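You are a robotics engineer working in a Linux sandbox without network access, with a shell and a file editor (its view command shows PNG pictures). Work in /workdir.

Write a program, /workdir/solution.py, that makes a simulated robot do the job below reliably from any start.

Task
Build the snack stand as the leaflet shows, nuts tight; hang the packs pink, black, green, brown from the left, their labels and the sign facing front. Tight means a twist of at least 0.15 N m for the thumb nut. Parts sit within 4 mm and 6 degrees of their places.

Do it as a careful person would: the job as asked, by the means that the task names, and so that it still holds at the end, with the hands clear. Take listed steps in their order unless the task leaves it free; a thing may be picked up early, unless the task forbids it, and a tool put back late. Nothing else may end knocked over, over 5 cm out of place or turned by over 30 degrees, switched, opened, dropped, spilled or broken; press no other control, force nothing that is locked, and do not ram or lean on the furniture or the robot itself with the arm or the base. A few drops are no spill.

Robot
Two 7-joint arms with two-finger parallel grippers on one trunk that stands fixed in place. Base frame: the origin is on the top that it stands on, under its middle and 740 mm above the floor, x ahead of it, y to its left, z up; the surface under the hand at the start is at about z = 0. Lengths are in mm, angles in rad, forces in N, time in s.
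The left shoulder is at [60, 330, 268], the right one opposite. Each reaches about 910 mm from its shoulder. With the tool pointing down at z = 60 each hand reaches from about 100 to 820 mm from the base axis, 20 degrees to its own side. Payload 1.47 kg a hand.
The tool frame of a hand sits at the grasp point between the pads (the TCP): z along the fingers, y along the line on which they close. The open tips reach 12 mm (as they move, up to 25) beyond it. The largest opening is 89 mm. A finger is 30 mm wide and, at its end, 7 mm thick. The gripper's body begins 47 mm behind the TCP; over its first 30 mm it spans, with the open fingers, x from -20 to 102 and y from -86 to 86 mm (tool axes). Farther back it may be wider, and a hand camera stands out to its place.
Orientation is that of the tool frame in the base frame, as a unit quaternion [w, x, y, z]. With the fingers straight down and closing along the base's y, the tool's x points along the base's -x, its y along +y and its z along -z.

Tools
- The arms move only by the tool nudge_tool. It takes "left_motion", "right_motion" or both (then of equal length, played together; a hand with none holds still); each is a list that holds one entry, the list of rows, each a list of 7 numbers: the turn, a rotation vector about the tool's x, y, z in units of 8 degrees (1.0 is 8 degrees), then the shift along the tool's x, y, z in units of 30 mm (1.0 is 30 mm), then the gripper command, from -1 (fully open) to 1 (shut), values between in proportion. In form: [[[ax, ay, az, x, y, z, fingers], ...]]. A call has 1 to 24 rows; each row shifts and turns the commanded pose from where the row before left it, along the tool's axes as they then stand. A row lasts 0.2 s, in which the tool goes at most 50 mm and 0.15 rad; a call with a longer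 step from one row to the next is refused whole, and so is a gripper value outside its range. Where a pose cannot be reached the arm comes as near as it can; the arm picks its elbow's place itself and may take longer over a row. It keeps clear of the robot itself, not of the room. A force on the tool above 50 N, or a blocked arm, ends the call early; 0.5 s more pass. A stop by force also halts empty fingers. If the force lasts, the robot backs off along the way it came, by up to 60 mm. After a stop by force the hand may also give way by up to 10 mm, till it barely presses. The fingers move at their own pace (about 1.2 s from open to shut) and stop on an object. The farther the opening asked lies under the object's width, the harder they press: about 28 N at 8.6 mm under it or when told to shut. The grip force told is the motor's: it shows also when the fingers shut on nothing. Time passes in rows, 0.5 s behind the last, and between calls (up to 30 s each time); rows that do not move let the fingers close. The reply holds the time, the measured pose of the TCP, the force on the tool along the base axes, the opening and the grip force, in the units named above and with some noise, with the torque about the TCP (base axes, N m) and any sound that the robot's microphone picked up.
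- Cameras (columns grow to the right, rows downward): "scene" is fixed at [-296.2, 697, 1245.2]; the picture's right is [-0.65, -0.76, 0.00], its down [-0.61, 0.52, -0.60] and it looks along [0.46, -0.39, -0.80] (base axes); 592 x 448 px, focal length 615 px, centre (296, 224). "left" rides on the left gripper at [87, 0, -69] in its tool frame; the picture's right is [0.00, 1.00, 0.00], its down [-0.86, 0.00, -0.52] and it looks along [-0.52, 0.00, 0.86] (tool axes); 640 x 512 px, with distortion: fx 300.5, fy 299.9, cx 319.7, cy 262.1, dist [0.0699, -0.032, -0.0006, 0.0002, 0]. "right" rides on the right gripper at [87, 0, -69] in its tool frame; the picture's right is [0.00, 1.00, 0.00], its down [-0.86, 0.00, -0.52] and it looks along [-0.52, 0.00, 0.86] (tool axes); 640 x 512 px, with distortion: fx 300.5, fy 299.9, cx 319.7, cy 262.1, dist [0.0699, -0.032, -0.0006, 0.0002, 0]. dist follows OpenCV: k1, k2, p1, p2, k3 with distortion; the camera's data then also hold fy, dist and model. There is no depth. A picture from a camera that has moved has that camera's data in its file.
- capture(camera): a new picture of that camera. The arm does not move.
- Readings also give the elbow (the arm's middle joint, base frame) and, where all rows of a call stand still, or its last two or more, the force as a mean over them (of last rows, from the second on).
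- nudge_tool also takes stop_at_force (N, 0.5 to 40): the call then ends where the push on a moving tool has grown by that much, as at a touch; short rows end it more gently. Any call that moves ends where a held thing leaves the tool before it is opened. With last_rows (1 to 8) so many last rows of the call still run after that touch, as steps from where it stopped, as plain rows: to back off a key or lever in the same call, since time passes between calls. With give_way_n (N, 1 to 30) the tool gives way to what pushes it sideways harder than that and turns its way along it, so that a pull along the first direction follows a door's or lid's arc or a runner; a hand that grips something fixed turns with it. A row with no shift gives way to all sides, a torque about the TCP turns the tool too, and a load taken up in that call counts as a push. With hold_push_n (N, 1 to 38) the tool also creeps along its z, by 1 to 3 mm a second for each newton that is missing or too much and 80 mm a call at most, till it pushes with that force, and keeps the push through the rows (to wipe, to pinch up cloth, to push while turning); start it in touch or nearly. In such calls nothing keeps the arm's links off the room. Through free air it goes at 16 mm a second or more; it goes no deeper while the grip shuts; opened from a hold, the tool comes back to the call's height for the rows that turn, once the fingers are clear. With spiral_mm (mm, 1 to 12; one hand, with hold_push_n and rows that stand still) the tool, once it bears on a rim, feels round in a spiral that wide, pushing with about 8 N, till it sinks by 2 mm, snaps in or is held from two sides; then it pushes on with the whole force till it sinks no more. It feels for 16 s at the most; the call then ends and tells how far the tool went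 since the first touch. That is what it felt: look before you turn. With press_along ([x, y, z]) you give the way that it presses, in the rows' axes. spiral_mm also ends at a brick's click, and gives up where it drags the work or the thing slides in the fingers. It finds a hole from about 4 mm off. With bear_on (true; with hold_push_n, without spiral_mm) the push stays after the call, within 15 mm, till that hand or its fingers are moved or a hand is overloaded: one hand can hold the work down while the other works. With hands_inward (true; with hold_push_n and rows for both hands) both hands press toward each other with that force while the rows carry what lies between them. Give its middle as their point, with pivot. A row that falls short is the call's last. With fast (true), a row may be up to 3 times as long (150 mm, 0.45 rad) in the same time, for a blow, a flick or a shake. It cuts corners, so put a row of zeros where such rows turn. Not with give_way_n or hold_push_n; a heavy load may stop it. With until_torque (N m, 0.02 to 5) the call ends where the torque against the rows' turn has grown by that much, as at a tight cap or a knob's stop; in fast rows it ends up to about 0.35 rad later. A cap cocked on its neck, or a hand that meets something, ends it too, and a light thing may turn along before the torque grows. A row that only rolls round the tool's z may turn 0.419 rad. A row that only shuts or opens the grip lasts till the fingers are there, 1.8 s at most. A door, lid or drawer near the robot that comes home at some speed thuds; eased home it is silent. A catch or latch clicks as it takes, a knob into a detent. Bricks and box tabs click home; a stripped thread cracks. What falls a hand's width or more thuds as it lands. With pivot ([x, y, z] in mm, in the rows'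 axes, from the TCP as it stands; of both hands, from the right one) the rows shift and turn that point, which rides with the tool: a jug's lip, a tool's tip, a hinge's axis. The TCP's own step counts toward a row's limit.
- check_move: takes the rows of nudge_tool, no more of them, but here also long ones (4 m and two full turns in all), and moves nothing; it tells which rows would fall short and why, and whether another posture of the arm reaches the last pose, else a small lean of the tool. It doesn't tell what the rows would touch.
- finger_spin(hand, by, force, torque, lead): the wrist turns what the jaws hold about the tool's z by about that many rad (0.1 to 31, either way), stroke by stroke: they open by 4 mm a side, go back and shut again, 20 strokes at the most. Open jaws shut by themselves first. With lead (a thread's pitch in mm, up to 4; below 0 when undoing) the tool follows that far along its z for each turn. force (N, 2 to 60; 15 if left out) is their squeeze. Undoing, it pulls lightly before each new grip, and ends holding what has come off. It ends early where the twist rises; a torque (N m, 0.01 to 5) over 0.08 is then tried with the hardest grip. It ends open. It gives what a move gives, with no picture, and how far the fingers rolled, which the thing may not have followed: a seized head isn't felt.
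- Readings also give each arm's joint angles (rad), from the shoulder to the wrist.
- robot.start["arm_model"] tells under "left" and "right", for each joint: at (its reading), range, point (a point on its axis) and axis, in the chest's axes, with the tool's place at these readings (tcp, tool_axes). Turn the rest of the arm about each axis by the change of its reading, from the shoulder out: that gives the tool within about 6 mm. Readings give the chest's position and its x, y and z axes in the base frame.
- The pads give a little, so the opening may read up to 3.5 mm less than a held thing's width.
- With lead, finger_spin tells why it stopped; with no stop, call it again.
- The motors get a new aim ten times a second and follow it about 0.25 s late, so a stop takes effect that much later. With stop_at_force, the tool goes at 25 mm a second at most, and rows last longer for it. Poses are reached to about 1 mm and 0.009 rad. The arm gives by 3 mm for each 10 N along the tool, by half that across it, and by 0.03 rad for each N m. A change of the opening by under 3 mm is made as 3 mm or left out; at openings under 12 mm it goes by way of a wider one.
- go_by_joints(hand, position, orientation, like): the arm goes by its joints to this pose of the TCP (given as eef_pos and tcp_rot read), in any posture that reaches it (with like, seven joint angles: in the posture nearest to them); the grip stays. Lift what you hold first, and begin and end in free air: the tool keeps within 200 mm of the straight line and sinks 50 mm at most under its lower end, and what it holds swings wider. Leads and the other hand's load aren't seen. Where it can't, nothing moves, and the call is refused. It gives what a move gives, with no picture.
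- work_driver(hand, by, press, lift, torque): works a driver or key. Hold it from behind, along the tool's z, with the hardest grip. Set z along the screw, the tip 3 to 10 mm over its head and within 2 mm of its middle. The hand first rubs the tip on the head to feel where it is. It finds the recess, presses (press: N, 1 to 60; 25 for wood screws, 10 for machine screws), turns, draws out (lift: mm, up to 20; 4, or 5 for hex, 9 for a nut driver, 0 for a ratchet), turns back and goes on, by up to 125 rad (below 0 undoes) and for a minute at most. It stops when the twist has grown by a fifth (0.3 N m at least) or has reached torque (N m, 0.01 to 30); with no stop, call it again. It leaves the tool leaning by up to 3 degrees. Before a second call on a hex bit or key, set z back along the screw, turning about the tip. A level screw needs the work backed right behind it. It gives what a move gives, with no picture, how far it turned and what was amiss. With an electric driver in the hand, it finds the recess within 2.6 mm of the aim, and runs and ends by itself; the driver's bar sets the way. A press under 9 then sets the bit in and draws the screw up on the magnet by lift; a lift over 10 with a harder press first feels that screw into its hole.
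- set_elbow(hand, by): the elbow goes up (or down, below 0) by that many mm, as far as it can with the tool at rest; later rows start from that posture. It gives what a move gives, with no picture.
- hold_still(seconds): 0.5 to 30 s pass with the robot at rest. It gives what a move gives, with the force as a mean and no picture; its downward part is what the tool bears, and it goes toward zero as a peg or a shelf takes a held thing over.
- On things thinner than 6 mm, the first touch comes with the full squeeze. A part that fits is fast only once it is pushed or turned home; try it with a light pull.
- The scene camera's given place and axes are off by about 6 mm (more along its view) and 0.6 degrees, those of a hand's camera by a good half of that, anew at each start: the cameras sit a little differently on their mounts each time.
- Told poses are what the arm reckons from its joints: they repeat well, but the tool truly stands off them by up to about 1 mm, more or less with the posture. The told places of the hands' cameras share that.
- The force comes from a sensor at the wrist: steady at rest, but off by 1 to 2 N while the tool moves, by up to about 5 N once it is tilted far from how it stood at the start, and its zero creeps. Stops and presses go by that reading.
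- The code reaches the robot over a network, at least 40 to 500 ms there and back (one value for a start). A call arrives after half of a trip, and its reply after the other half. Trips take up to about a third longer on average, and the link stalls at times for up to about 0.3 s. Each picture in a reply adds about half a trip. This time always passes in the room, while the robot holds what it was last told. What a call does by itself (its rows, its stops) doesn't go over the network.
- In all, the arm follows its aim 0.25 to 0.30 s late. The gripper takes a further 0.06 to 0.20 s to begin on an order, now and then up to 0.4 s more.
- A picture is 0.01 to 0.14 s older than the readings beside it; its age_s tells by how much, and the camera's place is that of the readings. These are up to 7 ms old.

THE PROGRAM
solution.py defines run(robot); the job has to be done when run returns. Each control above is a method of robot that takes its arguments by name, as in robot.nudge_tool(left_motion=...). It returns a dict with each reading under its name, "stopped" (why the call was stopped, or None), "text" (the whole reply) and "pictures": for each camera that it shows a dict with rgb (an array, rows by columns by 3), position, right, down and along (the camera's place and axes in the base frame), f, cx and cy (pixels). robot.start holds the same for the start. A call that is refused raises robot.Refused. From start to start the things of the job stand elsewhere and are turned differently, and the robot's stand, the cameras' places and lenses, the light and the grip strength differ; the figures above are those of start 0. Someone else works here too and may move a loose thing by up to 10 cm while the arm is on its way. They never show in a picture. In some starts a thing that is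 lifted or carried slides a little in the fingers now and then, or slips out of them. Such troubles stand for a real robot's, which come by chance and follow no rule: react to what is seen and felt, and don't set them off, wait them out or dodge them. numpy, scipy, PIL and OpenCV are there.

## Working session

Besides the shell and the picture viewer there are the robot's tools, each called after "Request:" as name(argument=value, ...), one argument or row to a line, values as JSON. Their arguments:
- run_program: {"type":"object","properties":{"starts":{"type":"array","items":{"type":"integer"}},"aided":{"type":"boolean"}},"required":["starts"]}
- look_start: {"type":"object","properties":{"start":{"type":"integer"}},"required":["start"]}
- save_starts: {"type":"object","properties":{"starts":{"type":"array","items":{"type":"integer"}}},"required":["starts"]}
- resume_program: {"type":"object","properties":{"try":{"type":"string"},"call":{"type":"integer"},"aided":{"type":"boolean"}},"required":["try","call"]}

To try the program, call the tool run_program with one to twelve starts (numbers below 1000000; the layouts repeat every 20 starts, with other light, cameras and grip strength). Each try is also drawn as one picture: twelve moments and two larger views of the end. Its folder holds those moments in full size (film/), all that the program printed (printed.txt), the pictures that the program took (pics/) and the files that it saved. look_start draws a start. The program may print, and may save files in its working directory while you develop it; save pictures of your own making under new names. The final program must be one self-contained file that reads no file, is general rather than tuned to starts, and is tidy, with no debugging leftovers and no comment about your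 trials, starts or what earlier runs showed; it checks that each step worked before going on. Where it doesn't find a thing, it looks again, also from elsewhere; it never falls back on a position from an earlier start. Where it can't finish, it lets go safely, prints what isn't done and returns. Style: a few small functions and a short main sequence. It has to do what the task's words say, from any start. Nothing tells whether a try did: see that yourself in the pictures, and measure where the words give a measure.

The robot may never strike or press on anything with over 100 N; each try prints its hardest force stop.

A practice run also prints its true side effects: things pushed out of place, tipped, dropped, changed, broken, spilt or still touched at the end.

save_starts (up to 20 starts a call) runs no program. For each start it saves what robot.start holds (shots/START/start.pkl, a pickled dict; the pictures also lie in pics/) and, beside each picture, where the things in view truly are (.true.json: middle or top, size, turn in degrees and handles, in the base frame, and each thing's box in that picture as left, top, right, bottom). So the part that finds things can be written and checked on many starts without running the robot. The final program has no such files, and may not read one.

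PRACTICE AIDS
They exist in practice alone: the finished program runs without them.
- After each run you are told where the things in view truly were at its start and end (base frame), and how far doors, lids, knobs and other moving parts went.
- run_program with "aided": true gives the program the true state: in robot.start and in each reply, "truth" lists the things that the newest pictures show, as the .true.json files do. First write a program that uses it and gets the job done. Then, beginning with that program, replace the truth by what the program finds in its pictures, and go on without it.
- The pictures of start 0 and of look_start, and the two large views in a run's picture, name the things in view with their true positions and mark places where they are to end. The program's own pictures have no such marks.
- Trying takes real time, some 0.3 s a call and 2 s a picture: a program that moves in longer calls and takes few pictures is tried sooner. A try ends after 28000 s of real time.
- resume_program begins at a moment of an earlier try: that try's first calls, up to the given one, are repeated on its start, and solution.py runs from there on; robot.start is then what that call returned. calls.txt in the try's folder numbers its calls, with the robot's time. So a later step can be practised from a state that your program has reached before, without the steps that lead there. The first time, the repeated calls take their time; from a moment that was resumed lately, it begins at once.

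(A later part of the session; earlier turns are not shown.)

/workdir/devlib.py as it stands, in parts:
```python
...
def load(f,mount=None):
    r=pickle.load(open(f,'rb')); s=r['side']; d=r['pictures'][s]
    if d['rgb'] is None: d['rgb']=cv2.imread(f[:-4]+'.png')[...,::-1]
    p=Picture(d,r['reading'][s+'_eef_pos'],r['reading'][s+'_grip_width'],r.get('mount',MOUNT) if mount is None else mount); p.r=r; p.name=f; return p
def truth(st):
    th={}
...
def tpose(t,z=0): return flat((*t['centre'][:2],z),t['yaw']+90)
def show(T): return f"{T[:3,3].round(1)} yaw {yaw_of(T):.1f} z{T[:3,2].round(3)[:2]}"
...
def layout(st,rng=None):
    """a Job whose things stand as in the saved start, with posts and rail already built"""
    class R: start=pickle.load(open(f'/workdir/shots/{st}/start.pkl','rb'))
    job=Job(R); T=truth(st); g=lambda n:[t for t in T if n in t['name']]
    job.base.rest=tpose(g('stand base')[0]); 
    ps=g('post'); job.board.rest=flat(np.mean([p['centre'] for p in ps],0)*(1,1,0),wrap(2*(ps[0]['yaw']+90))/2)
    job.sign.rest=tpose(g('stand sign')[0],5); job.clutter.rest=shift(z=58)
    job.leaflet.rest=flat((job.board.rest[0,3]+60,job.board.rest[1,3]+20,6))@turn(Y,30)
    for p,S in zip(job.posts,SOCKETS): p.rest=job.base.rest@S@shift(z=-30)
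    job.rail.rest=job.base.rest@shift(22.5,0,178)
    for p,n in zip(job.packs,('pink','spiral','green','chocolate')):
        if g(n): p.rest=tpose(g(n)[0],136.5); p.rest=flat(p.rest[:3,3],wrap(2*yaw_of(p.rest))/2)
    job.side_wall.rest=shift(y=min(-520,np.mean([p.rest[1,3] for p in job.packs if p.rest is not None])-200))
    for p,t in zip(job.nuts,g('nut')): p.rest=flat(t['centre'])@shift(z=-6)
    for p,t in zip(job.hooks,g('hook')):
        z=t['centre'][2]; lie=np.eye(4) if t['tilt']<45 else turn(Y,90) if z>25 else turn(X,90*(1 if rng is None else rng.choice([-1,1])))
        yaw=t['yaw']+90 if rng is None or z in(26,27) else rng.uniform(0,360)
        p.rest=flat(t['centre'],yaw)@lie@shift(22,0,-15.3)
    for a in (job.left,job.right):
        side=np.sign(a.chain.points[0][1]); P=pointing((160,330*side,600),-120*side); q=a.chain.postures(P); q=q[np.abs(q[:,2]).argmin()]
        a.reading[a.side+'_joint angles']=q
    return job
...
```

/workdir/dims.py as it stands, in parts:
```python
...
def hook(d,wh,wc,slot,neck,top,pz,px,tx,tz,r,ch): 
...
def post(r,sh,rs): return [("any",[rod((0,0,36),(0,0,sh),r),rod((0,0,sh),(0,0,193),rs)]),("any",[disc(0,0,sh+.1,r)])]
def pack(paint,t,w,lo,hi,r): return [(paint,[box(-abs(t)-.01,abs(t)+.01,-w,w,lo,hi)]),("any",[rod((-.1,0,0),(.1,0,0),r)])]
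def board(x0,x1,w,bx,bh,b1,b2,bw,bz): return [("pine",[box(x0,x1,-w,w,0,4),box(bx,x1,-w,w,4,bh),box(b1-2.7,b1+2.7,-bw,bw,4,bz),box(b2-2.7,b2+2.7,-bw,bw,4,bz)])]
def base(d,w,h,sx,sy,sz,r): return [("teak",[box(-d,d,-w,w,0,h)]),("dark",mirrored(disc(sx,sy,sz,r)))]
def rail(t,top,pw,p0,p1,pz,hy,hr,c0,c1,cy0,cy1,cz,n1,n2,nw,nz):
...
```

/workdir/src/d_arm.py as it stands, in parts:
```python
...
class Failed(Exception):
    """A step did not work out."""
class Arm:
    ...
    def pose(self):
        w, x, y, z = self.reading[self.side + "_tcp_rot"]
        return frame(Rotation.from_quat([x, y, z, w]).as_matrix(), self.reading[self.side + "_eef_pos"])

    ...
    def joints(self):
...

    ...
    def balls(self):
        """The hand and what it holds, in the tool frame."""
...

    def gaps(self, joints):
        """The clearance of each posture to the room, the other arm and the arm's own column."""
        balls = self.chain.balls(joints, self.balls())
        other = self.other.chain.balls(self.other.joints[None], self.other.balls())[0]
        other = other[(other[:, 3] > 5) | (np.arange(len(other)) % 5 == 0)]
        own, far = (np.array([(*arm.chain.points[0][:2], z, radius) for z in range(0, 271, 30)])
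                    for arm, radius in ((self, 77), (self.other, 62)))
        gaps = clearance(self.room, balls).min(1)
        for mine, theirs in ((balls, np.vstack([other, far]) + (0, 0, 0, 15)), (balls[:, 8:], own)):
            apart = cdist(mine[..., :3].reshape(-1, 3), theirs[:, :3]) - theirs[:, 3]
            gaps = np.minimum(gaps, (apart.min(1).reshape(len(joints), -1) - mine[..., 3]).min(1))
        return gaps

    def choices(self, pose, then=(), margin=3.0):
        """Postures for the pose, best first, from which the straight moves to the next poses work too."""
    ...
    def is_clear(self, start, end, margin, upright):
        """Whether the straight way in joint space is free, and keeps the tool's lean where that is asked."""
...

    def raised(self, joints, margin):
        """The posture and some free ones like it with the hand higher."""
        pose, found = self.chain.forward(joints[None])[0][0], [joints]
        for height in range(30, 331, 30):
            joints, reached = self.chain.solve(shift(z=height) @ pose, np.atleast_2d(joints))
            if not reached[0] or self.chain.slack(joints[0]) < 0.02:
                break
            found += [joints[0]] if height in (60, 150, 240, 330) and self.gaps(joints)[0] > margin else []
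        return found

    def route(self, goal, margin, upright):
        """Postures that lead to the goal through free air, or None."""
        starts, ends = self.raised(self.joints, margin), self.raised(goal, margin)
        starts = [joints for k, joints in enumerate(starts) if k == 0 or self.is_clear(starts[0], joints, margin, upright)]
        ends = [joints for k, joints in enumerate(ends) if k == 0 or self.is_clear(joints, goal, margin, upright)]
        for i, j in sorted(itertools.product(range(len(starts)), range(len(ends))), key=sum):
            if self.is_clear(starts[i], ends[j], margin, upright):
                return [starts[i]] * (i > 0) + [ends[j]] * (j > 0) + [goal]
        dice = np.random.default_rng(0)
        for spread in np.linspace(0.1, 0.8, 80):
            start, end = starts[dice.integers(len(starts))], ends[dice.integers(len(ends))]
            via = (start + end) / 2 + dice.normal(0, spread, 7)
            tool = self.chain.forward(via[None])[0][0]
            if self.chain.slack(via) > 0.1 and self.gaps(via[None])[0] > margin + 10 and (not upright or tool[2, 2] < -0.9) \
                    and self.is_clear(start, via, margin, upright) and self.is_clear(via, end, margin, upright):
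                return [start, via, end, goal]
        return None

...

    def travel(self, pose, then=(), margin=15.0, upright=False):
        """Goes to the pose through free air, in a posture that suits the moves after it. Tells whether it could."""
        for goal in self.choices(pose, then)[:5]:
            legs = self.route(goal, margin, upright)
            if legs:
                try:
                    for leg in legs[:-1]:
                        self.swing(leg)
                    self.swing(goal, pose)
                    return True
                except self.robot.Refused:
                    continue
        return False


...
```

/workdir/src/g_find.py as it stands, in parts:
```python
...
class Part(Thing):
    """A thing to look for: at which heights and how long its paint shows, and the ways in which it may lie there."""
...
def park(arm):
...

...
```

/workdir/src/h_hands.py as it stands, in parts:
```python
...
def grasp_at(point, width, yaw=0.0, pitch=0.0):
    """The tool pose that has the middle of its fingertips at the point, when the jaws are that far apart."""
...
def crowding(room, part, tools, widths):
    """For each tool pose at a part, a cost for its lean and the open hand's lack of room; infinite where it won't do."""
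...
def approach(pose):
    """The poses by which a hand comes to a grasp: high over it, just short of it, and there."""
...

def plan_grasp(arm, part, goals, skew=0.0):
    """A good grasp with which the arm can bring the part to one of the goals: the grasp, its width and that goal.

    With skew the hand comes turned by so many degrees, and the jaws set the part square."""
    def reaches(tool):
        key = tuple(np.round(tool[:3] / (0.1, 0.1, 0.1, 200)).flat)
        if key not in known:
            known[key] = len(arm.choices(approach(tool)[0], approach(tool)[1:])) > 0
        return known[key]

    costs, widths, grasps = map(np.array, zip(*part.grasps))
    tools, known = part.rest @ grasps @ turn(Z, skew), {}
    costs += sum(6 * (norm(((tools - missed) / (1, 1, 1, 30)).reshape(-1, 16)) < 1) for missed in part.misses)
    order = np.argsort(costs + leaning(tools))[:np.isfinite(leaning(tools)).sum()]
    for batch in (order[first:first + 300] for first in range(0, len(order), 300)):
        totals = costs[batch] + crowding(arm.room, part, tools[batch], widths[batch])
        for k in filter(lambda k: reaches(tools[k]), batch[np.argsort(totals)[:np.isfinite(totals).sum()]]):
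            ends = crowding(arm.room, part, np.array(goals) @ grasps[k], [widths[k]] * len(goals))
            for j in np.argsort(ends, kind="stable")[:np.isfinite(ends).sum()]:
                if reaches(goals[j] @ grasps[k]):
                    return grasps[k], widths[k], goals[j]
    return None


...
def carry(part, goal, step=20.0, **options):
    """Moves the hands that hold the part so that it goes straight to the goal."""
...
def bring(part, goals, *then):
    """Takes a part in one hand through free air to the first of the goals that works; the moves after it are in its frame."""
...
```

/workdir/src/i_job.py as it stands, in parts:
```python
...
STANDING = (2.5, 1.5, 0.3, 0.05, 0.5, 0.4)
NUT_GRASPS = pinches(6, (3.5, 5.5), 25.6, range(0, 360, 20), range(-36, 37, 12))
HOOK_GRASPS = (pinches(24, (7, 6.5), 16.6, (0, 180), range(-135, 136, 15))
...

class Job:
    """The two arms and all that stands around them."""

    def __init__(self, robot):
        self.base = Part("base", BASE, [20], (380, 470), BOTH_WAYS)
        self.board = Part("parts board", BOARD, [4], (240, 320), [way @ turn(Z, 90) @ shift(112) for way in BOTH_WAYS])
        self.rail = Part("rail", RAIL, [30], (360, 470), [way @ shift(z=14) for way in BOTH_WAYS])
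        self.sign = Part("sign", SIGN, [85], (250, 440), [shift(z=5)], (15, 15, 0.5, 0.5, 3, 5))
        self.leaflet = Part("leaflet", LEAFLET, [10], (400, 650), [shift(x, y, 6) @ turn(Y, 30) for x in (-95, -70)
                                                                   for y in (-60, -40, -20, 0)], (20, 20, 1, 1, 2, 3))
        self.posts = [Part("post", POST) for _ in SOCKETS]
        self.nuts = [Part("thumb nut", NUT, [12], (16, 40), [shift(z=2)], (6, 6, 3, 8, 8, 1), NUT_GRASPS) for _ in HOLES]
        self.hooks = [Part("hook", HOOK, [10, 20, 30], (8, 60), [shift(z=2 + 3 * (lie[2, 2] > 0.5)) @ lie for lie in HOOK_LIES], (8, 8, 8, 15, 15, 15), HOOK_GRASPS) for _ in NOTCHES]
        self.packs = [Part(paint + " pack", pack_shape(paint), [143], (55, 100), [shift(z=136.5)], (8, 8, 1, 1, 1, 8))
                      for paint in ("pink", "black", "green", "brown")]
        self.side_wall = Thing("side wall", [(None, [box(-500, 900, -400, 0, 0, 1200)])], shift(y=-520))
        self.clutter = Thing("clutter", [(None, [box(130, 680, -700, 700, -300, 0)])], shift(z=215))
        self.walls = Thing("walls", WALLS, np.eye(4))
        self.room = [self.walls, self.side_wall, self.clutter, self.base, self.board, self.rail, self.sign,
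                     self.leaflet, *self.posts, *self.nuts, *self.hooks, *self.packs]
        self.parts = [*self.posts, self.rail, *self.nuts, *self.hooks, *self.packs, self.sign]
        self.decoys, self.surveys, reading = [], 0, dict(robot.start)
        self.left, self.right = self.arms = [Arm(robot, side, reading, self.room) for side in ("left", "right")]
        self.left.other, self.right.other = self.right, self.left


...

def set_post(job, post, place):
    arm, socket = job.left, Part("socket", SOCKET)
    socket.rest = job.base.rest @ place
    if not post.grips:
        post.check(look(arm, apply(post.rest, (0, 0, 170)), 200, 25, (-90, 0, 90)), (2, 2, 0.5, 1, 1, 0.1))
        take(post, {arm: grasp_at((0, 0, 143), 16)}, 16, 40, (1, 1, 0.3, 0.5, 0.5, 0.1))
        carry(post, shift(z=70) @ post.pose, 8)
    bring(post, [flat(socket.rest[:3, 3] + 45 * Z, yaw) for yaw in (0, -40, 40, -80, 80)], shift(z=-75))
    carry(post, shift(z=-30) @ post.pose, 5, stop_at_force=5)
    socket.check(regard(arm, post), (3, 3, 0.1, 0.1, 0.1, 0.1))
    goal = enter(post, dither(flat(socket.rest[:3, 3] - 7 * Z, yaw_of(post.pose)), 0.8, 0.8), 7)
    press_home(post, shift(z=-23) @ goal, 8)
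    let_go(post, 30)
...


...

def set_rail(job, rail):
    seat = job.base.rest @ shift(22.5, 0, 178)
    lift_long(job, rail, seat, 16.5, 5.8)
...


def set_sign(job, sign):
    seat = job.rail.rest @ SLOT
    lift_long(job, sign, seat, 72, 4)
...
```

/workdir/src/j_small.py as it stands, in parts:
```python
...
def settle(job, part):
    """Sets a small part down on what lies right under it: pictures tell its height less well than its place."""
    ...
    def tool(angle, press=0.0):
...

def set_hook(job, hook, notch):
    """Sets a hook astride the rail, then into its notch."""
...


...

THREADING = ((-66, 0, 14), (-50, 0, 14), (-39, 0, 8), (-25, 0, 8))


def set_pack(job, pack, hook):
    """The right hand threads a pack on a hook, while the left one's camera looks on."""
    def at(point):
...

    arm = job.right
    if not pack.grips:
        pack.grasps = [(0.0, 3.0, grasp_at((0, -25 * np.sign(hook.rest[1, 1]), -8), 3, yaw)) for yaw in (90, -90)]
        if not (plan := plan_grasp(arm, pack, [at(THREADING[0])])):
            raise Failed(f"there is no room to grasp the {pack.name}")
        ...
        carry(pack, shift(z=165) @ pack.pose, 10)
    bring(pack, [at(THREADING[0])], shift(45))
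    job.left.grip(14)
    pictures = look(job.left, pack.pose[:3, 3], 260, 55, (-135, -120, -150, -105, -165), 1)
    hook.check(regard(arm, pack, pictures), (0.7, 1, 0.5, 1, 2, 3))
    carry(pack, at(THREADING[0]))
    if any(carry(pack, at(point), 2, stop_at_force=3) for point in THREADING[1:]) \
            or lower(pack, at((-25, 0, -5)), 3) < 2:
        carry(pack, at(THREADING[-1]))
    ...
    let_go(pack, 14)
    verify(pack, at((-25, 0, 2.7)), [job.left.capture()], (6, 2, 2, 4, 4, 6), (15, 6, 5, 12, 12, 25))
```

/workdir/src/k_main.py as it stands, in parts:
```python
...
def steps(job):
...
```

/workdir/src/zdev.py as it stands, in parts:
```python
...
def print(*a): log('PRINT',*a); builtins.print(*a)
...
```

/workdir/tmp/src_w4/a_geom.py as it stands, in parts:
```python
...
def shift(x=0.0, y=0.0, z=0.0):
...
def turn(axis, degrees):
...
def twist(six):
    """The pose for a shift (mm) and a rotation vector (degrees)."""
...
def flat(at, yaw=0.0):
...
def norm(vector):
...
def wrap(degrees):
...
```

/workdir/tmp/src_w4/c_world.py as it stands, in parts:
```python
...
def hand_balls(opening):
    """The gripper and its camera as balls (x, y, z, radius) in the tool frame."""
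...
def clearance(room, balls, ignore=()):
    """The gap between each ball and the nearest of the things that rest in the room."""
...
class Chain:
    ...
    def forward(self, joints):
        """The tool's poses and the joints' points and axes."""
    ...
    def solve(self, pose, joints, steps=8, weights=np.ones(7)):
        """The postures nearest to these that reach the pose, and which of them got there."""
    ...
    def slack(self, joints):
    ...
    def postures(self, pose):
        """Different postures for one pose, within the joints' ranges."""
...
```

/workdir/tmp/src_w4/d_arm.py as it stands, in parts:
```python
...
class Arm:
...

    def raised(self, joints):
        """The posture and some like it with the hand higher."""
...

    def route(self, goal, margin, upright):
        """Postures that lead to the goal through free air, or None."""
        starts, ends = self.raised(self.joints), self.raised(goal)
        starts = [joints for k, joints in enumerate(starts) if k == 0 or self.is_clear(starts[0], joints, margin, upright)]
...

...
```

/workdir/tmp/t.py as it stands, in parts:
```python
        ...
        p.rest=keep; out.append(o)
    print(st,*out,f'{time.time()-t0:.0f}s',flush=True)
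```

```bash
cd /workdir && cat > dry.py <<'EOF'
# kinematic dry run with stubbed vision: ./py dry.py steps starts...   (steps like 0,1,2 or all)
import sys,devlib as D
from devlib import *
class Refused(Exception): pass
class Fake:
    Refused=Refused
    def __init__(s,job): s.job=job; s.r=job.left.reading; s.r['stopped']=None; s.worst=(99,''); s.n=0; s.slack=9
    def put(s,a,q):
        T=a.chain.forward(np.array(q)[None])[0][0]; x,y,z,w=Rotation.from_matrix(T[:3,:3]).as_quat(); h=a.side
        s.r.update({h+'_eef_pos':T[:3,3].tolist(),h+'_tcp_rot':[w,x,y,z],h+'_joint angles':list(q)}); return {}
    def go_by_joints(s,hand,position,orientation,like): s.n+=1; return s.put(getattr(s.job,hand),like)
    def nudge_tool(s,**k):
        arms=[a for a in s.job.arms if a.side+'_motion' in k]; T={a:a.aim for a in arms}
        for i in range(len(k[arms[0].side+'_motion'][0])):
            for a in arms:
                r=k[a.side+'_motion'][0][i]; assert norm(r[3:6])*30<50 and norm(r[:3])*8<(24 if abs(r[2])>0.99*norm(r[:3]) else 8.6),r
                T[a]=T[a]@twist(np.r_[np.array(r[3:6])*30,np.array(r[:3])*8]); q,ok=a.chain.solve(T[a],a.joints[None]); s.put(a,q[0])
                s.slack=min(s.slack,a.chain.slack(q[0]) if ok[0] else -9)
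                s.r[a.side+'_grip_width']=max((1-r[6])/2*89,s.W)
        for a in arms:
            b=a.chain.balls(a.joints[None],hand_balls(a.width))[0]; o=a.other.chain.balls(a.other.joints[None],hand_balls(a.other.width))[0]
            g=(cdist(b[:,:3],o[:,:3])-b[:,3:]-o[:,3]).min(); s.worst=min(s.worst,(round(g),'other arm'))
            for t in s.job.room:
                if t.rest is not None and not t.grips and t is not s.part and t.name!='clutter': s.worst=min(s.worst,(round(clearance([t],b).min()),t.name))
        return {}
Arm.capture=lambda s:None
Part.check=lambda *a,**k:None
Part.spot=lambda *a,**k:True
D.regard=lambda arm,part,pictures=None:[None]
_take=D.take
def take(part,grasps,width,*a): F.W=width; _take(part,grasps,width,*a)
D.take=take
_lower=D.lower
def lower(part,goal,force):
    if 'pack' in part.name: return 7
    _lower(part,goal,0); return 0
D.lower=lower
_look=D.look
def look(*a,**k):
    r=_look(*a,**k); F.views.append(len(r)); return r
D.look=look
def tighten(job,nut,hole): pass
D.tighten=tighten
want=range(16) if sys.argv[1]=='all' else eval('['+sys.argv[1]+']')
for st in map(int,sys.argv[2:]):
    job=layout(st,np.random.default_rng(1)); F=Fake(job); F.W=0; t0=time.time(); out=[]
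    t=[t for t in truth(st) if 'notched' in t['name']][0]; job.rail.rest=tpose(t,14)@shift(-6)
    for p,S in zip(job.posts,POST_STANDS): p.rest=job.board.rest@S
    for p in job.nuts+job.hooks:
        if p.rest is not None: settle(job,p)
    for a in job.arms: a.robot=F; F.put(a,a.joints); a.aim=a.pose
    for k,(step,part,*args) in enumerate(D.steps(job)):
        F.part=part; F.worst=(99,''); F.slack=9; F.views=[]
        if k in want and part.rest is not None:
            try: step(job,part,*args); out.append(f"{k}:{F.worst[0]}{F.worst[1][:4]}"+(f" slack{F.slack:.2f}" if F.slack<0.1 else '')+(f" v{F.views}" if F.views and min(F.views)<(1 if k>10 else 2) else ''))
            except Failed as e: out.append(f"{k}:FAILED {e}"); break
        elif step.__name__!='tighten':
            part.fitted=True
            part.rest={'set_post':lambda:job.base.rest@args[0]@shift(z=-30),'set_rail':lambda:job.base.rest@shift(22.5,0,178),'set_nut':lambda:args[0].rest@shift(z=180),'set_hook':lambda:job.rail.rest@args[0],'set_pack':lambda:args[0].rest@shift(-25,0,2.7),'set_sign':lambda:job.rail.rest@SLOT}[step.__name__]()
    print(st,*out,f'{time.time()-t0:.0f}s',flush=True)
EOF
(./py dry.py 0,1,2,11,12,13,14,15 0 2 4 6 8 10 12 14 16 18 > tmp/d0.txt 2>&1 & ./py dry.py 0,1,2,11,12,13,14,15 1 3 5 7 9 11 13 15 17 19 > tmp/d1.txt 2>&1; wait); cat tmp/d0.txt tmp/d1.txt
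```

```text
0 0:12post 1:42base 2:2sign 11:FAILED there is no room to grasp the pink pack 2s
2 0:12post 1:FAILED there is no free way for the post 1s
4 0:12post 1:42base 2:2sign 11:FAILED there is no room to grasp the pink pack 2s
6 0:12post 1:42base 2:2sign 11:FAILED there is no room to grasp the pink pack 1s
8 0:12post 1:39wall 2:2sign 11:FAILED there is no room to grasp the pink pack 1s
10 0:12post 1:42base 2:1sign 11:FAILED there is no room to grasp the pink pack 1s
12 0:12post 1:42base 2:2sign 11:FAILED there is no room to grasp the pink pack 1s
14 0:12post 1:42base 2:1sign 11:0rail 12:FAILED there is no room to grasp the black pack 2s
16 0:12post 1:42base 2:2sign 11:FAILED there is no room to grasp the pink pack 1s
18 0:12post 1:42base 2:1sign 11:FAILED there is no room to grasp the pink pack 1s
1 0:12post 1:42base 2:11post 11:FAILED there is no room to grasp the pink pack 2s
3 0:12post slack0.09 1:42base 2:1sign 11:FAILED there is no room to grasp the pink pack 2s
5 0:12post 1:42base 2:2sign 11:FAILED there is no room to grasp the pink pack 1s
7 0:12post 1:42base 2:2sign 11:FAILED there is no room to grasp the pink pack 1s
9 0:12post 1:42base 2:1sign 11:FAILED there is no room to grasp the pink pack 1s
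11 0:12post 1:42base 2:1sign 11:FAILED there is no room to grasp the pink pack 1s
13 0:12post 1:42base 2:1sign 11:FAILED there is no room to grasp the pink pack 1s
15 0:12post 1:42base 2:1sign 11:FAILED there is no room to grasp the pink pack 2s
17 0:12post 1:42base 2:11post 11:FAILED there is no room to grasp the pink pack 2s
19 0:12post 1:42base 2:1sign 11:FAILED there is no room to grasp the pink pack 2s
```

```bash
cd /workdir && cat > tmp/s.py <<'EOF'
from devlib import *
for st in (0,2):
    job=layout(st,np.random.default_rng(1)); arm=job.right; pack=job.packs[0]
    for h,N in zip(job.hooks,NOTCHES): h.rest=job.rail.rest@N
    goal=job.hooks[0].rest@shift(-66,0,14)
    print(show(pack.rest),show(goal),show(job.base.rest))
    for yaw in (90,-90):
        g=grasp_at((0,-25,-8),3,yaw)
        for T in (pack.rest@g,goal@g):
            P=approach(T)[0]; q=arm.chain.postures(P)
            print(yaw,show(T),crowding(job.room,pack,T[None],[3.0]),len(q),arm.gaps(q).round() if len(q) else '',len(arm.choices(P,approach(T)[1:])))
job=layout(2); a=job.left; post=job.posts[1]; post.grips={a:inv(grasp_at((0,0,143),16))}; a.reading['left_grip_width']=16
s=job.base.rest@SOCKETS[1]; print(show(s))
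for yaw in (0,-40,40,-80,80):
    P=flat(s[:3,3]+45*Z,yaw)@inv(post.grips[a]); q=a.chain.postures(P); print(yaw,len(q),a.gaps(q).round(),a.chain.slack(q),len(a.choices(P,[shift(z=-75)@P])))
EOF
./py tmp/s.py
```

```text
[ 325.  -324.   136.5] yaw 5.0 z[0. 0.] [200.9 127.8 194.7] yaw -8.0 z[0. 0.] [226.  -6.   0.] yaw -8.0 z[0. 0.]
90 [ 327.2 -348.9  153. ] yaw -85.0 z[-0.  0.] [0.] 15 [ -23.  -20.   39.   39.   39.   39.   39.   39.   39.  -14.  -32.  -26.  -95.  -74. -104.] 7
90 [197.4 103.  211.2] yaw -98.0 z[0. 0.] [0.] 17 [34. 34. 34. 34. 34. 34. 34. 34. 34. 34. 34. 34. 34. 34. 34. 34. 34.] 16
-90 [ 327.2 -348.9  153. ] yaw 95.0 z[ 0. -0.] [0.] 19 [ -17.   17.   -7.   39.   39.   39.   39.   39.   39.   39.   39.   39.   39.   39.   39.   35.  -35. -128. -108.] 14
-90 [197.4 103.  211.2] yaw 82.0 z[-0. -0.] [0.] 10 [34. 34. 34. 34. 34. 34. 34. 34. 34. 34.] 10
[ 350.  -496.   136.5] yaw 2.0 z[0. 0.] [233.   -5.6 194.7] yaw 2.0 z[0. 0.] [ 281. -133.    0.] yaw 2.0 z[0. 0.]
90 [ 350.9 -521.   153. ] yaw -88.0 z[-0.  0.] [0.] 12 [39. 39. 39. 39. 39. 39. 39. 39. 39. 39. 39. 39.] 12
90 [233.9 -30.6 211.2] yaw -88.0 z[-0.  0.] [0.] 18 [34. 34. 34. 34. 34. 34. 34. 34. 34. 34. 34. 34. 34. 34. 34. 34. 34. 34.] 18
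-90 [ 350.9 -521.   153. ] yaw 92.0 z[ 0. -0.] [0.] 19 [ 39.  39.  39.  39.  39.  39.  39.  39.  39.  39.  39.  39.  39.  39.  39.  39.  39.  39. -58.] 18
-90 [233.9 -30.6 211.2] yaw 92.0 z[ 0. -0.] [0.] 11 [34. 34. 34. 34. 34. 34. 34. 34. 34. 34. 34.] 11
[ 310.1 -322.1   36. ] yaw 2.0 z[0. 0.]Traceback (most recent call last):
  File "/workdir/tmp/s.py", line 15, in <module>
    P=flat(s[:3,3]+45*Z,yaw)@inv(post.grips[a]); q=a.chain.postures(P); print(yaw,len(q),a.gaps(q).round(),a.chain.slack(q),len(a.choices(P,[shift(z=-75)@P])))
                                                                                         ~~~~~~^^^
  File "/workdir/src/d_arm.py", line 85, in gaps
    gaps = np.minimum(gaps, (apart.min(1).reshape(len(joints), -1) - mine[..., 3]).min(1))
                             ~~~~~~~~~~~~~~~~~~~~^^^^^^^^^^^^^^^^^
ValueError: cannot reshape array of size 0 into shape (0,newaxis)
```

```bash
cd /workdir && python3 - <<'EOF'
def sub(f,a,b,n=1):
    s=open(f).read(); assert a in s,(f,a); open(f,'w').write(s.replace(a,b) if n==0 else s.replace(a,b,n))
f='src/i_job.py'
sub(f,"NUT_GRASPS = ","""POST_GRASPS = [(abs(wrap(yaw)) / 200, 16.0, grasp_at((0, 0, 143), 16, yaw, pitch) @ shift(z=-back)) for yaw in range(0, 360, 30)
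               for pitch, back in ((0, 0), (-15, 0), (15, 0), (-30, 0), (-45, 0), (-45, 5))]
NUT_GRASPS = """)
sub(f,'Part("post", POST) for','Part("post", POST, grasps=POST_GRASPS) for')
sub(f,'''        take(post, {arm: grasp_at((0, 0, 143), 16)}, 16, 40, (1, 1, 0.3, 0.5, 0.5, 0.1))
        carry(post, shift(z=70) @ post.pose, 8)
    bring(post, [flat(socket.rest[:3, 3] + 45 * Z, yaw) for yaw in (0, -40, 40, -80, 80)], shift(z=-75))
''','''        goals = [flat(socket.rest[:3, 3] + 15 * Z, yaw) for yaw in sorted(range(-180, 180, 30), key=abs)]
        if not (plan := plan_grasp(arm, post, goals)):
            raise Failed("there is no room to grasp the post")
        grasp, width, post.goal = plan
        take(post, {arm: grasp}, width, 32, (1, 1, 0.3, 0.5, 0.5, 0.1))
        carry(post, shift(z=70) @ post.pose, 8)
    bring(post, [shift(z=30) @ post.goal @ turn(Z, yaw) for yaw in (0, -30, 30)], shift(z=-75))
''')
sub('src/j_small.py','''    arm = job.right
    if not pack.grips:
''','''    arm = job.right
    park(job.left)
    if not pack.grips:
''')
EOF
(./py dry.py 0,1,2,11,12,13,14,15 0 2 4 6 8 10 12 14 16 18 > tmp/d0.txt 2>&1 & ./py dry.py 0,1,2,11,12,13,14,15 1 3 5 7 9 11 13 15 17 19 > tmp/d1.txt 2>&1; wait); cat tmp/d0.txt tmp/d1.txt
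```

```text
0 0:14post 1:42base 2:2sign 11:FAILED there is no free way for the pink pack 4s
2 0:14post 1:42base 2:2sign 11:FAILED there is no free way for the pink pack 5s
4 0:14post 1:42base 2:2sign 11:FAILED there is no free way for the pink pack 4s
6 0:14post 1:42base 2:2sign 11:FAILED there is no free way for the pink pack 4s
8 0:14post 1:42base 2:2sign 11:FAILED there is no free way for the pink pack 4s
10 0:14post 1:42base 2:1sign 11:FAILED there is no free way for the pink pack 5s
12 0:14post 1:42base 2:2sign 11:2rail 12:FAILED there is no free way for the black pack 5s
14 0:14post 1:42base 2:1sign 11:0rail 12:FAILED there is no room to grasp the black pack 2s
16 0:14post 1:42base 2:2sign 11:FAILED there is no free way for the pink pack 4s
18 0:14post 1:42base 2:1sign 11:FAILED there is no free way for the pink pack 5s
1 0:14post 1:42base 2:11post 11:FAILED there is no free way for the pink pack 4s
3 0:14post slack0.09 1:42base 2:1sign 11:FAILED there is no free way for the pink pack 4s
5 0:14post 1:42base 2:2sign 11:FAILED there is no free way for the pink pack 4s
7 0:14post 1:42base 2:2sign 11:FAILED there is no free way for the pink pack 4s
9 0:14post 1:42base 2:1sign 11:FAILED there is no free way for the pink pack 4s
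11 0:14post 1:42base 2:1sign 11:FAILED there is no free way for the pink pack 4s
13 0:14post 1:42base 2:1sign 11:FAILED there is no free way for the pink pack 4s
15 0:14post 1:42base 2:1sign 11:FAILED there is no free way for the pink pack 4s
17 0:14post 1:42base 2:11post 11:FAILED there is no free way for the pink pack 4s
19 0:12wall 1:42base 2:1sign 11:FAILED there is no free way for the pink pack 5s
```

```bash
cd /workdir && cat > tmp/s.py <<'EOF'
from devlib import *
for st in (0,14):
    job=layout(st,np.random.default_rng(1)); arm=job.right; pack=job.packs[1]
    for h,N in zip(job.hooks,NOTCHES): h.rest=job.rail.rest@N
    job.packs[0].rest=job.hooks[0].rest@shift(-25,0,2.7)
    goal=job.hooks[1].rest@shift(-66,0,14); rest=pack.rest
    for yaw in (90,-90):
        g=grasp_at((0,-25*np.sign(goal[1,1]),-8),3,yaw); pack.grips={}
        print(crowding(job.room,pack,np.array([rest@g,goal@g]),[3.0,3.0]),[len(arm.choices(approach(T)[0],approach(T)[1:])) for T in (rest@g,goal@g)])
        pack.grips={arm:inv(g)}; arm.reading['right_grip_width']=3
        P=goal@g; q=arm.chain.postures(P); ch=arm.choices(P,[goal@shift(45)@g])
        print(yaw,show(P),len(q),arm.gaps(q).round(),len(ch))
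        b=arm.chain.balls(q[:1],arm.balls())[0]; print([(t.name,round(clearance([t],b).min())) for t in job.room if t.rest is not None and not t.grips and clearance([t],b).min()<25])
EOF
./py tmp/s.py
```

```text
[0. 0.] [0, 15]
90 [185.4  17.9 211.2] yaw -98.0 z[0. 0.] 13 [4. 4. 4. 4. 4. 4. 4. 4. 4. 4. 4. 4. 4.] 12
[('walls', 12), ('clutter', 4), ('hook', 11), ('pink pack', 14)]
[0. 0.] [0, 16]
-90 [185.4  17.9 211.2] yaw 82.0 z[-0. -0.] 15 [4. 4. 4. 4. 4. 4. 4. 4. 4. 4. 4. 4. 4. 4. 4.] 15
[('walls', 17), ('clutter', 4), ('hook', 11), ('pink pack', 14)]
[0. 0.] [0, 11]
90 [ 296.  -151.6  211.2] yaw 93.0 z[ 0. -0.] 17 [ 4.  4.  4.  4.  4.  4.  4.  4.  4.  4.  4.  4.  4.  4.  4. -2. -4.] 15
[('clutter', 4), ('hook', 11), ('pink pack', 14)]
[0. 0.] [0, 15]
-90 [ 296.  -151.6  211.2] yaw -87.0 z[-0.  0.] 15 [ 4.  4.  4.  4.  4.  4.  4.  4.  4.  4.  4.  4.  4.  3. -3.] 12
[('clutter', 4), ('hook', 11), ('pink pack', 14)]
```

```bash
cd /workdir && python3 - <<'EOF'
def sub(f,a,b,n=1):
    s=open(f).read(); assert a in s,(f,a); open(f,'w').write(s.replace(a,b) if n==0 else s.replace(a,b,n))
f='src/d_arm.py'
sub(f,"def raised(self, joints, margin):","def raised(self, joints):")
sub(f,"self.gaps(joints)[0] > margin else []","self.gaps(joints)[0] > 5 else []")
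sub(f,"self.raised(self.joints, margin), self.raised(goal, margin)","self.raised(self.joints), self.raised(goal)")
sub(f,"    def travel(self, pose, then=(), margin=15.0, upright=False):","    def travel(self, pose, then=(), upright=False):")
sub(f,"self.route(goal, margin, upright)","self.route(goal, 15.0, upright)")
f='src/j_small.py'
sub(f,'''        pack.grasps = [(0.0, 3.0, grasp_at((0, -25 * np.sign(hook.rest[1, 1]), -8), 3, yaw)) for yaw in (90, -90)]
        if not (plan := plan_grasp(arm, pack, [at(THREADING[0])])):''','''        if not (plan := plan_grasp(arm, pack, [at(HANGING)])):''')
sub(f,"THREADING = ((-66, 0, 14), (-50, 0, 14), (-39, 0, 8), (-25, 0, 8))","THREADING = ((-66, 0, 14), (-50, 0, 14), (-39, 0, 8), (-25, 0, 8))\nHANGING = np.array([-25, 0, 2.7])")
sub(f,"at((-25, 0, -5))","at(HANGING - 8 * Z)")
sub(f,"at((-25, 0, 2.7))","at(HANGING)")
sub(f,'''    pictures = look(job.left, pack.pose[:3, 3], 260, 55, (-135, -120, -150, -105, -165), 1)
''','''    yaws = (-150, -135, 180, -120) if arm.aim[1, 3] < pack.pose[1, 3] else (165, 180, -165, -150, -135)
    pictures = look(job.left, pack.pose[:3, 3], 250, 55, yaws, 1)
''')
f='src/i_job.py'
sub(f,"(8, 8, 1, 1, 1, 8))","(8, 8, 1, 1, 1, 8), PACK_GRASPS)")
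sub(f,"\n\n\nclass Job","""
PACK_GRASPS = [(0.5 + side / 2, 3.0, shift(0, 25 * side, -7) @ turn(X, -lean * side) @ grasp_at((0, 0, 0), 3, yaw))
               for side in (1, -1) for lean in range(0, 57, 8) for yaw in (90, -90)]


class Job""")
EOF
sed -i "s/def take(part,grasps,width,\*a): F.W=width;/def take(part,grasps,width,*a): F.W=width; F.g=[part.pose@g for g in grasps.values()][0];/; s/out.append(f\"{k}:{F.worst\[0\]}/out.append(f\"{k}:L{np.degrees(np.arcsin(-F.g[1,2])):.0f} {F.worst[0]}/" dry.py
(./py dry.py 11,12,13,14,15 0 2 4 6 8 10 12 14 16 18 > tmp/d0.txt 2>&1 & ./py dry.py 11,12,13,14,15 1 3 5 7 9 11 13 15 17 19 > tmp/d1.txt 2>&1; wait); cat tmp/d0.txt tmp/d1.txt
```

```text
0 11:FAILED there is no free way for the pink pack 3s
2 11:FAILED there is no free way for the pink pack 3s
4 11:FAILED there is no free way for the pink pack 2s
6 11:FAILED there is no free way for the pink pack 3s
8 11:FAILED there is no free way for the pink pack 3s
10 11:FAILED there is no free way for the pink pack 3s
12 11:L0 -1othe 12:FAILED there is no free way for the black pack 4s
14 11:L0 2rail 12:L0 2rail slack0.08 13:L0 2rail 14:L-0 2rail 15:FAILED the right arm finds no free way back 12s
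16 11:FAILED there is no free way for the pink pack 3s
18 11:FAILED there is no free way for the pink pack 3s
1 11:FAILED there is no free way for the pink pack 3s
3 11:FAILED there is no free way for the pink pack 3s
5 11:FAILED there is no free way for the pink pack 3s
7 11:FAILED there is no free way for the pink pack 3s
9 11:FAILED there is no free way for the pink pack 3s
11 11:FAILED there is no free way for the pink pack 3s
13 11:FAILED there is no free way for the pink pack 3s
15 11:FAILED there is no free way for the pink pack 3s
17 11:FAILED there is no free way for the pink pack 3s
19 11:FAILED there is no free way for the pink pack 3s
```

```bash
cd /workdir && cat > tmp/s.py <<'EOF'
from devlib import *
job=layout(0,np.random.default_rng(1)); arm=job.right; pack=job.packs[0]
for h,N in zip(job.hooks,NOTCHES): h.rest=job.rail.rest@N
goal=job.hooks[0].rest@shift(-66,0,14); rest=pack.rest
g=plan_grasp(arm,pack,[goal@shift(41,0,-11)])[0]
P=shift(z=165)@rest@g; q=arm.choices(P)[0]; arm.reading['right_joint angles']=q; arm.reading['right_grip_width']=3; pack.grips={arm:inv(g)}
ch=arm.choices(goal@g,[goal@shift(45)@g]); print(show(P),q,len(ch),ch[:3])
S,E=arm.raised(q),arm.raised(ch[0])
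for L in (S,E): print([(arm.chain.forward(j[None])[0][0][2,3].round(),arm.gaps(j[None]).round(),arm.is_clear(L[0],j,15,True)) for j in L])
for j in np.linspace(E[0],E[-1],12):
    b=arm.chain.balls(j[None],arm.balls())[0]; print(arm.chain.forward(j[None])[0][0][:3,3].round(),arm.gaps(j[None]),[(t.name,round(clearance([t],b).min())) for t in job.room if t.rest is not None and not t.grips and clearance([t],b).min()<25])
EOF
./py tmp/s.py
```

```text
[ 327.2 -348.9  319. ] yaw 95.0 z[ 0. -0.] [-0.07 -0.73 -0.    2.4  -0.    1.48 -1.73] 12 [[ 1.26 -0.03 -0.    2.13 -0.    1.05 -0.17]
 [ 1.01 -0.03  0.25  2.13  0.01  1.05 -0.17]
 [ 1.52 -0.03 -0.25  2.13 -0.01  1.05 -0.16]]
[(np.float64(319.0), array([42.]), True), (np.float64(379.0), array([42.]), True), (np.float64(469.0), array([42.]), True), (np.float64(559.0), array([42.]), True)]
[(np.float64(212.0), array([4.]), True), (np.float64(362.0), array([16.]), False)]
[197. 103. 212.] [3.7] [('clutter', 4), ('hook', 11)]
[198. 106. 225.] [2.77] [('clutter', 17), ('hook', 3)]
[199. 108. 239.] [4.06] [('hook', 4)]
[199. 109. 252.] [5.24] [('hook', 5)]
[200. 110. 266.] [4.24] [('hook', 4)]
[200. 111. 280.] [3.75] [('hook', 4)]
[200. 111. 293.] [3.73] [('hook', 4)]
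[200. 110. 307.] [4.19] [('hook', 4)]
[199. 109. 321.] [5.14] [('hook', 5)]
[199. 108. 335.] [3.89] [('hook', 4)]
[198. 106. 349.] [2.34] [('hook', 2)]
[197. 103. 362.] [15.65] [('hook', 16)]/workdir/src/d_arm.py:108: RuntimeWarning: invalid value encountered in arccos
  if upright and -tools[:, 2, 2].max() < np.cos(np.arccos(-tools[[0, -1], 2, 2].max()) + np.radians(20)):
```

```bash
cd /workdir && python3 - <<'EOF'
def sub(f,a,b,n=1):
    s=open(f).read(); assert a in s,(f,a); open(f,'w').write(s.replace(a,b) if n==0 else s.replace(a,b,n))
f='src/h_hands.py'
sub(f,'''def plan_grasp(arm, part, goals, skew=0.0):
    """A good grasp with which the arm can bring the part to one of the goals: the grasp, its width and that goal.

    With skew the hand comes turned by so many degrees, and the jaws set the part square."""
    def reaches(tool):
        key = tuple(np.round(tool[:3] / (0.1, 0.1, 0.1, 200)).flat)
        if key not in known:
            known[key] = len(arm.choices(approach(tool)[0], approach(tool)[1:])) > 0
        return known[key]
''','''def plan_grasp(arm, part, goals, skew=0.0, lead=np.eye(4)):
    """A good grasp with which the arm can bring the part to one of the goals: the grasp, its width and that goal.

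    With skew the hand comes turned by so many degrees, and the jaws set the part square.
    The lead is a pose beside the goal, in its frame, that has to be in reach too."""
    def reaches(tool):
        key = tuple(np.round(tool[:3] / (0.1, 0.1, 0.1, 60)).flat)
        if key not in hopeless and not len(arm.choices(approach(tool)[0], approach(tool)[1:])):
            hopeless.add(key)
        return key not in hopeless
''')
sub(f,"tools, known = part.rest @ grasps @ turn(Z, skew), {}","tools, hopeless = part.rest @ grasps @ turn(Z, skew), set()")
sub(f,"if reaches(goals[j] @ grasps[k]):","if reaches(goals[j] @ grasps[k]) and reaches(goals[j] @ lead @ grasps[k]):")
f='src/j_small.py'
sub(f,"THREADING = ((-66, 0, 14), (-50","THREADING = ((-84, 0, 14), (-50")
sub(f,"plan_grasp(arm, pack, [at(HANGING)])","plan_grasp(arm, pack, [at(HANGING)], lead=shift(-62))")
sub(f,"shift(45))","shift(60))")
sub('src/d_arm.py',"if upright and -tools[:, 2, 2].max() < np.cos(np.arccos(-tools[[0, -1], 2, 2].max()) + np.radians(20)):","leans = np.degrees(np.arccos(np.clip(-tools[:, 2, 2], -1, 1)))\n        if upright and leans.max() > leans[[0, -1]].max() + 20:")
EOF
(./py dry.py 11,12,13,14,15 0 2 4 6 8 10 12 14 16 18 > tmp/d0.txt 2>&1 & ./py dry.py 11,12,13,14,15 1 3 5 7 9 11 13 15 17 19 > tmp/d1.txt 2>&1; wait); cat tmp/d0.txt tmp/d1.txt
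```

```text
0 11:L0 -21othe 12:L-8 -12othe slack0.04 13:L0 -21othe 14:L-0 2rail 15:L0 30hook 3s
2 11:FAILED there is no free way for the pink pack 4s
4 11:L0 -22othe 12:L0 -22othe 13:L0 -22othe 14:L-0 2rail 15:L0 30hook 8s
6 11:L0 -3othe 12:L-0 -3othe slack0.05 13:L0 -3othe 14:L-0 2rail 15:L0 30hook 8s
8 11:L0 -17othe 12:L0 -17othe 13:L0 -17othe 14:L-0 2rail 15:L0 30hook 5s
10 11:L0 -20othe 12:L16 -3othe slack0.05 13:FAILED the left arm finds no free way back 4s
12 11:L0 -14othe 12:L0 -14othe slack0.04 13:FAILED there is no free way for the green pack 5s
14 11:L0 2rail 12:L0 2rail slack0.08 13:L0 2rail 14:L-0 2rail 15:FAILED the right arm finds no free way back 8s
16 11:FAILED there is no free way for the pink pack 3s
18 11:L0 -6othe 13:L0 -6othe 14:L-0 2rail 15:L0 30hook 5s
1 11:L0 -11othe 12:L-0 -9othe slack0.06 13:L0 -11othe 14:L-0 2rail slack0.08 15:L0 30hook 6s
3 11:L0 -11othe 12:FAILED there is no free way for the black pack 4s
5 11:L0 -11othe 12:L-8 -12othe slack0.06 13:FAILED there is no free way for the green pack 4s
7 11:L0 -20othe 12:L-8 -14othe slack0.04 13:L0 -20othe 14:L-0 2rail 15:L0 30hook 5s
9 11:L0 -15othe 12:FAILED the right hand can't reach the black pack 1s
11 11:L0 -16othe 12:L0 -15othe slack0.08 13:L0 -15othe 14:L-0 2rail 15:L0 30hook 6s
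13 11:L0 -18othe 12:L-8 -13othe slack0.04 13:L0 -18othe 14:L-0 2rail 15:L0 30hook 6s
15 11:L0 -15othe 12:L-8 -13othe slack0.05 13:L0 -15othe 14:L-0 2rail 15:L0 30hook 8s
17 11:L0 -18othe 12:L0 -18othe slack0.08 13:L0 -18othe 14:L-0 2rail 15:L0 30hook 8s
19 11:L0 -15othe 12:L0 -15othe slack0.06 13:L0 -15othe 14:L-0 2rail 15:L0 30hook 8s
```

```bash
cd /workdir && python3 - <<'EOF'
def sub(f,a,b,n=1):
    s=open(f).read(); assert a in s,(f,a); open(f,'w').write(s.replace(a,b) if n==0 else s.replace(a,b,n))
f='src/j_small.py'
sub(f,"THREADING = ((-84, 0, 14), (-50","THREADING = ((-62, 0, 14), (-50")
sub(f,"    bring(pack, [at(THREADING[0])], shift(60))\n","    bring(pack, [at(THREADING[0]) @ shift(-22)], shift(60))\n    carry(pack, at(THREADING[0]), 5, stop_at_force=3)\n")
sub(f,"250, 55, yaws, 1)","290, 55, yaws, 1)")
s=open('dry.py').read()
s=s.replace('''except Failed as e: out.append(f"{k}:FAILED {e}"); break''','''except Failed as e: out.append(f"{k}:FAILED {e} {why(*LAST)}"); break''')
s=s.replace("want=range","""LAST=[]
_travel=Arm.travel
def travel(s,pose,then=(),**k): LAST[:]=[s,pose,then]; return _travel(s,pose,then,**k)
Arm.travel=travel
def near(a,q):
    b=a.chain.balls(q[None],a.balls())[0]
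    return [(t.name,round(clearance([t],b).min())) for t in a.room if t.rest is not None and not t.grips and clearance([t],b).min()<20]
def why(a,pose,then):
    q=a.chain.postures(pose); c=a.choices(pose,then)
    return f"\\n    from {a.pose[:3,3].round()} {a.joints} gap {a.gaps(a.joints[None]).round()} {near(a,a.joints)} raised {len(a.raised(a.joints))}\\n    to {pose[:3,3].round()} z{pose[:3,2]} postures {len(q)} plain {len(a.choices(pose))} choices {len(c)} "+(f"{c[0]} {near(a,c[0])} raised {len(a.raised(c[0]))}" if len(c) else f"{a.gaps(q).round() if len(q) else ''}")
want=range""")
open('dry.py','w').write(s)
EOF
(./py dry.py 11,12,13,14,15 0 2 4 6 8 10 12 14 16 18 > tmp/d0.txt 2>&1 & ./py dry.py 11,12,13,14,15 1 3 5 7 9 11 13 15 17 19 > tmp/d1.txt 2>&1; wait); cat tmp/d0.txt tmp/d1.txt; cat > tmp/s.py <<'EOF'
from devlib import *
print(layout(0).right.chain.limits.T)
EOF
./py tmp/s.py
```

```text
0 11:L0 2rail 12:L-8 2rail slack0.04 13:L0 2rail 14:L-0 2rail 15:L0 5othe 7s
2 11:FAILED there is no free way for the pink pack 
    from [ 351. -521.  319.] [-0.57 -0.45 -0.01  2.21 -0.01  1.38 -2.18] gap [42.] [] raised 4
    to [216. -31. 212.] z[ 0. -0. -1.] postures 14 plain 14 choices 14 [ 1.09 -0.44 -0.    2.51 -0.    1.07 -0.51] [('clutter', 4)] raised 4 4s
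4 11:L0 2rail 12:L0 2rail 13:L0 2rail 14:L-0 2rail 15:L0 8othe 11s
6 11:L0 2rail 12:L-0 2rail slack0.05 13:L0 2rail 14:L-0 2rail 15:L0 5othe 7s
8 11:L0 2rail 12:L0 2rail 13:L0 2rail 14:L-0 2rail 15:L0 6othe 5s
10 11:L0 2rail 12:L16 2rail slack0.05 13:L0 2rail 14:L-0 2rail slack0.08 15:L0 6othe 8s
12 11:L0 2rail 12:L0 2rail slack0.04 13:FAILED there is no free way for the green pack 
    from [ 411. -359.  319.] [-0.08 -0.43 -0.    2.2  -0.    1.38 -1.56] gap [42.] [] raised 2
    to [244. -76. 212.] z[ 0. -0. -1.] postures 16 plain 11 choices 11 [ 0.95 -0.53 -0.    2.58 -0.    1.09 -0.62] [('clutter', 4)] raised 5 5s
14 11:L0 2rail 12:L0 2rail slack0.08 13:L0 2rail 14:L-0 2rail 15:FAILED the right arm finds no free way back 
    from [246.  18. 266.] [ 1.01 -0.28  0.06  2.21  0.02  1.2  -0.56] gap [24.] [] raised 3
    to [ 160. -330.  600.] z[-0.  0. -1.] postures 9 plain 9 choices 9 [-0.01 -0.65  0.    1.34  0.    2.45  1.04] [] raised 2 16s
16 11:FAILED there is no free way for the pink pack 
    from [ 387. -466.  319.] [-0.38 -0.43 -0.01  2.19 -0.    1.37 -2.08] gap [42.] [] raised 2
    to [239.   1. 212.] z[-0. -0. -1.] postures 15 plain 15 choices 15 [ 1.08 -0.29 -0.    2.39 -0.    1.05 -0.48] [('clutter', 4)] raised 4 3s
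18 11:L0 2rail 13:L0 2rail 14:L-0 2rail 15:L0 4othe 4s
1 11:L0 2rail 12:L-0 2rail slack0.06 13:L0 2rail 14:L-0 2rail slack0.08 15:L0 5othe 8s
3 11:L0 2rail 12:FAILED there is no free way for the black pack 
    from [ 227. -424.  319.] [-0.49 -1.02 -0.01  2.52 -0.01  1.63 -2.29] gap [42.] [] raised 5
    to [223. -35. 212.] z[ 0. -0. -1.] postures 15 plain 15 choices 15 [ 1.07 -0.44 -0.    2.51 -0.    1.07 -0.54] [('clutter', 4)] raised 4 6s
5 11:L0 2rail 12:L-8 2rail slack0.06 13:FAILED there is no free way for the green pack 
    from [ 399. -357.  319.] [-0.08 -0.47 -0.    2.23 -0.    1.39 -1.74] gap [42.] [] raised 2
    to [169. -47. 212.] z[ 0. -0. -1.] postures 16 plain 11 choices 11 [ 1.21 -0.57 -0.    2.61 -0.    1.11 -0.4 ] [('side wall', 19), ('clutter', 4)] raised 4 5s
7 11:L0 2rail 12:L-8 2rail slack0.04 13:L0 2rail 14:L-0 2rail 15:L0 5othe 8s
9 11:L0 2rail 12:FAILED the right hand can't reach the black pack 
    from [243.  78. 266.] [ 1.22 -0.1  -0.07  2.04 -0.01  1.2  -0.4 ] gap [30.] [] raised 3
    to [ 203. -372.  199.] z[ 0.02  0.14 -0.99] postures 19 plain 12 choices 0 [-45. -60. -59. -42. -47. -32.  10.  10.  10.  10.  10.  10.  10.  10.  10.  10.  10.   9. -62.] 1s
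11 11:L0 2rail 12:L0 2rail slack0.08 13:L0 2rail 14:L-0 2rail 15:L0 4othe 7s
13 11:L0 2rail 12:L-8 2rail slack0.04 13:L0 2rail 14:L-0 2rail 15:L0 5othe 9s
15 11:L0 2rail 12:L-8 2rail slack0.05 13:L0 2rail 14:L-0 2rail 15:L0 4othe 9s
17 11:L0 2rail 12:L0 2rail slack0.08 13:L0 2rail 14:L-0 2rail 15:L0 6othe 9s
19 11:L0 2rail 12:L0 2rail slack0.06 13:L0 2rail 14:L-0 2rail 15:L0 5othe 11s
[[-3.05 -2.02 -3.05 -0.05 -3.05 -1.66 -3.05]
 [ 3.05  2.06  3.05  3.1   3.05  3.11  3.05]]
```

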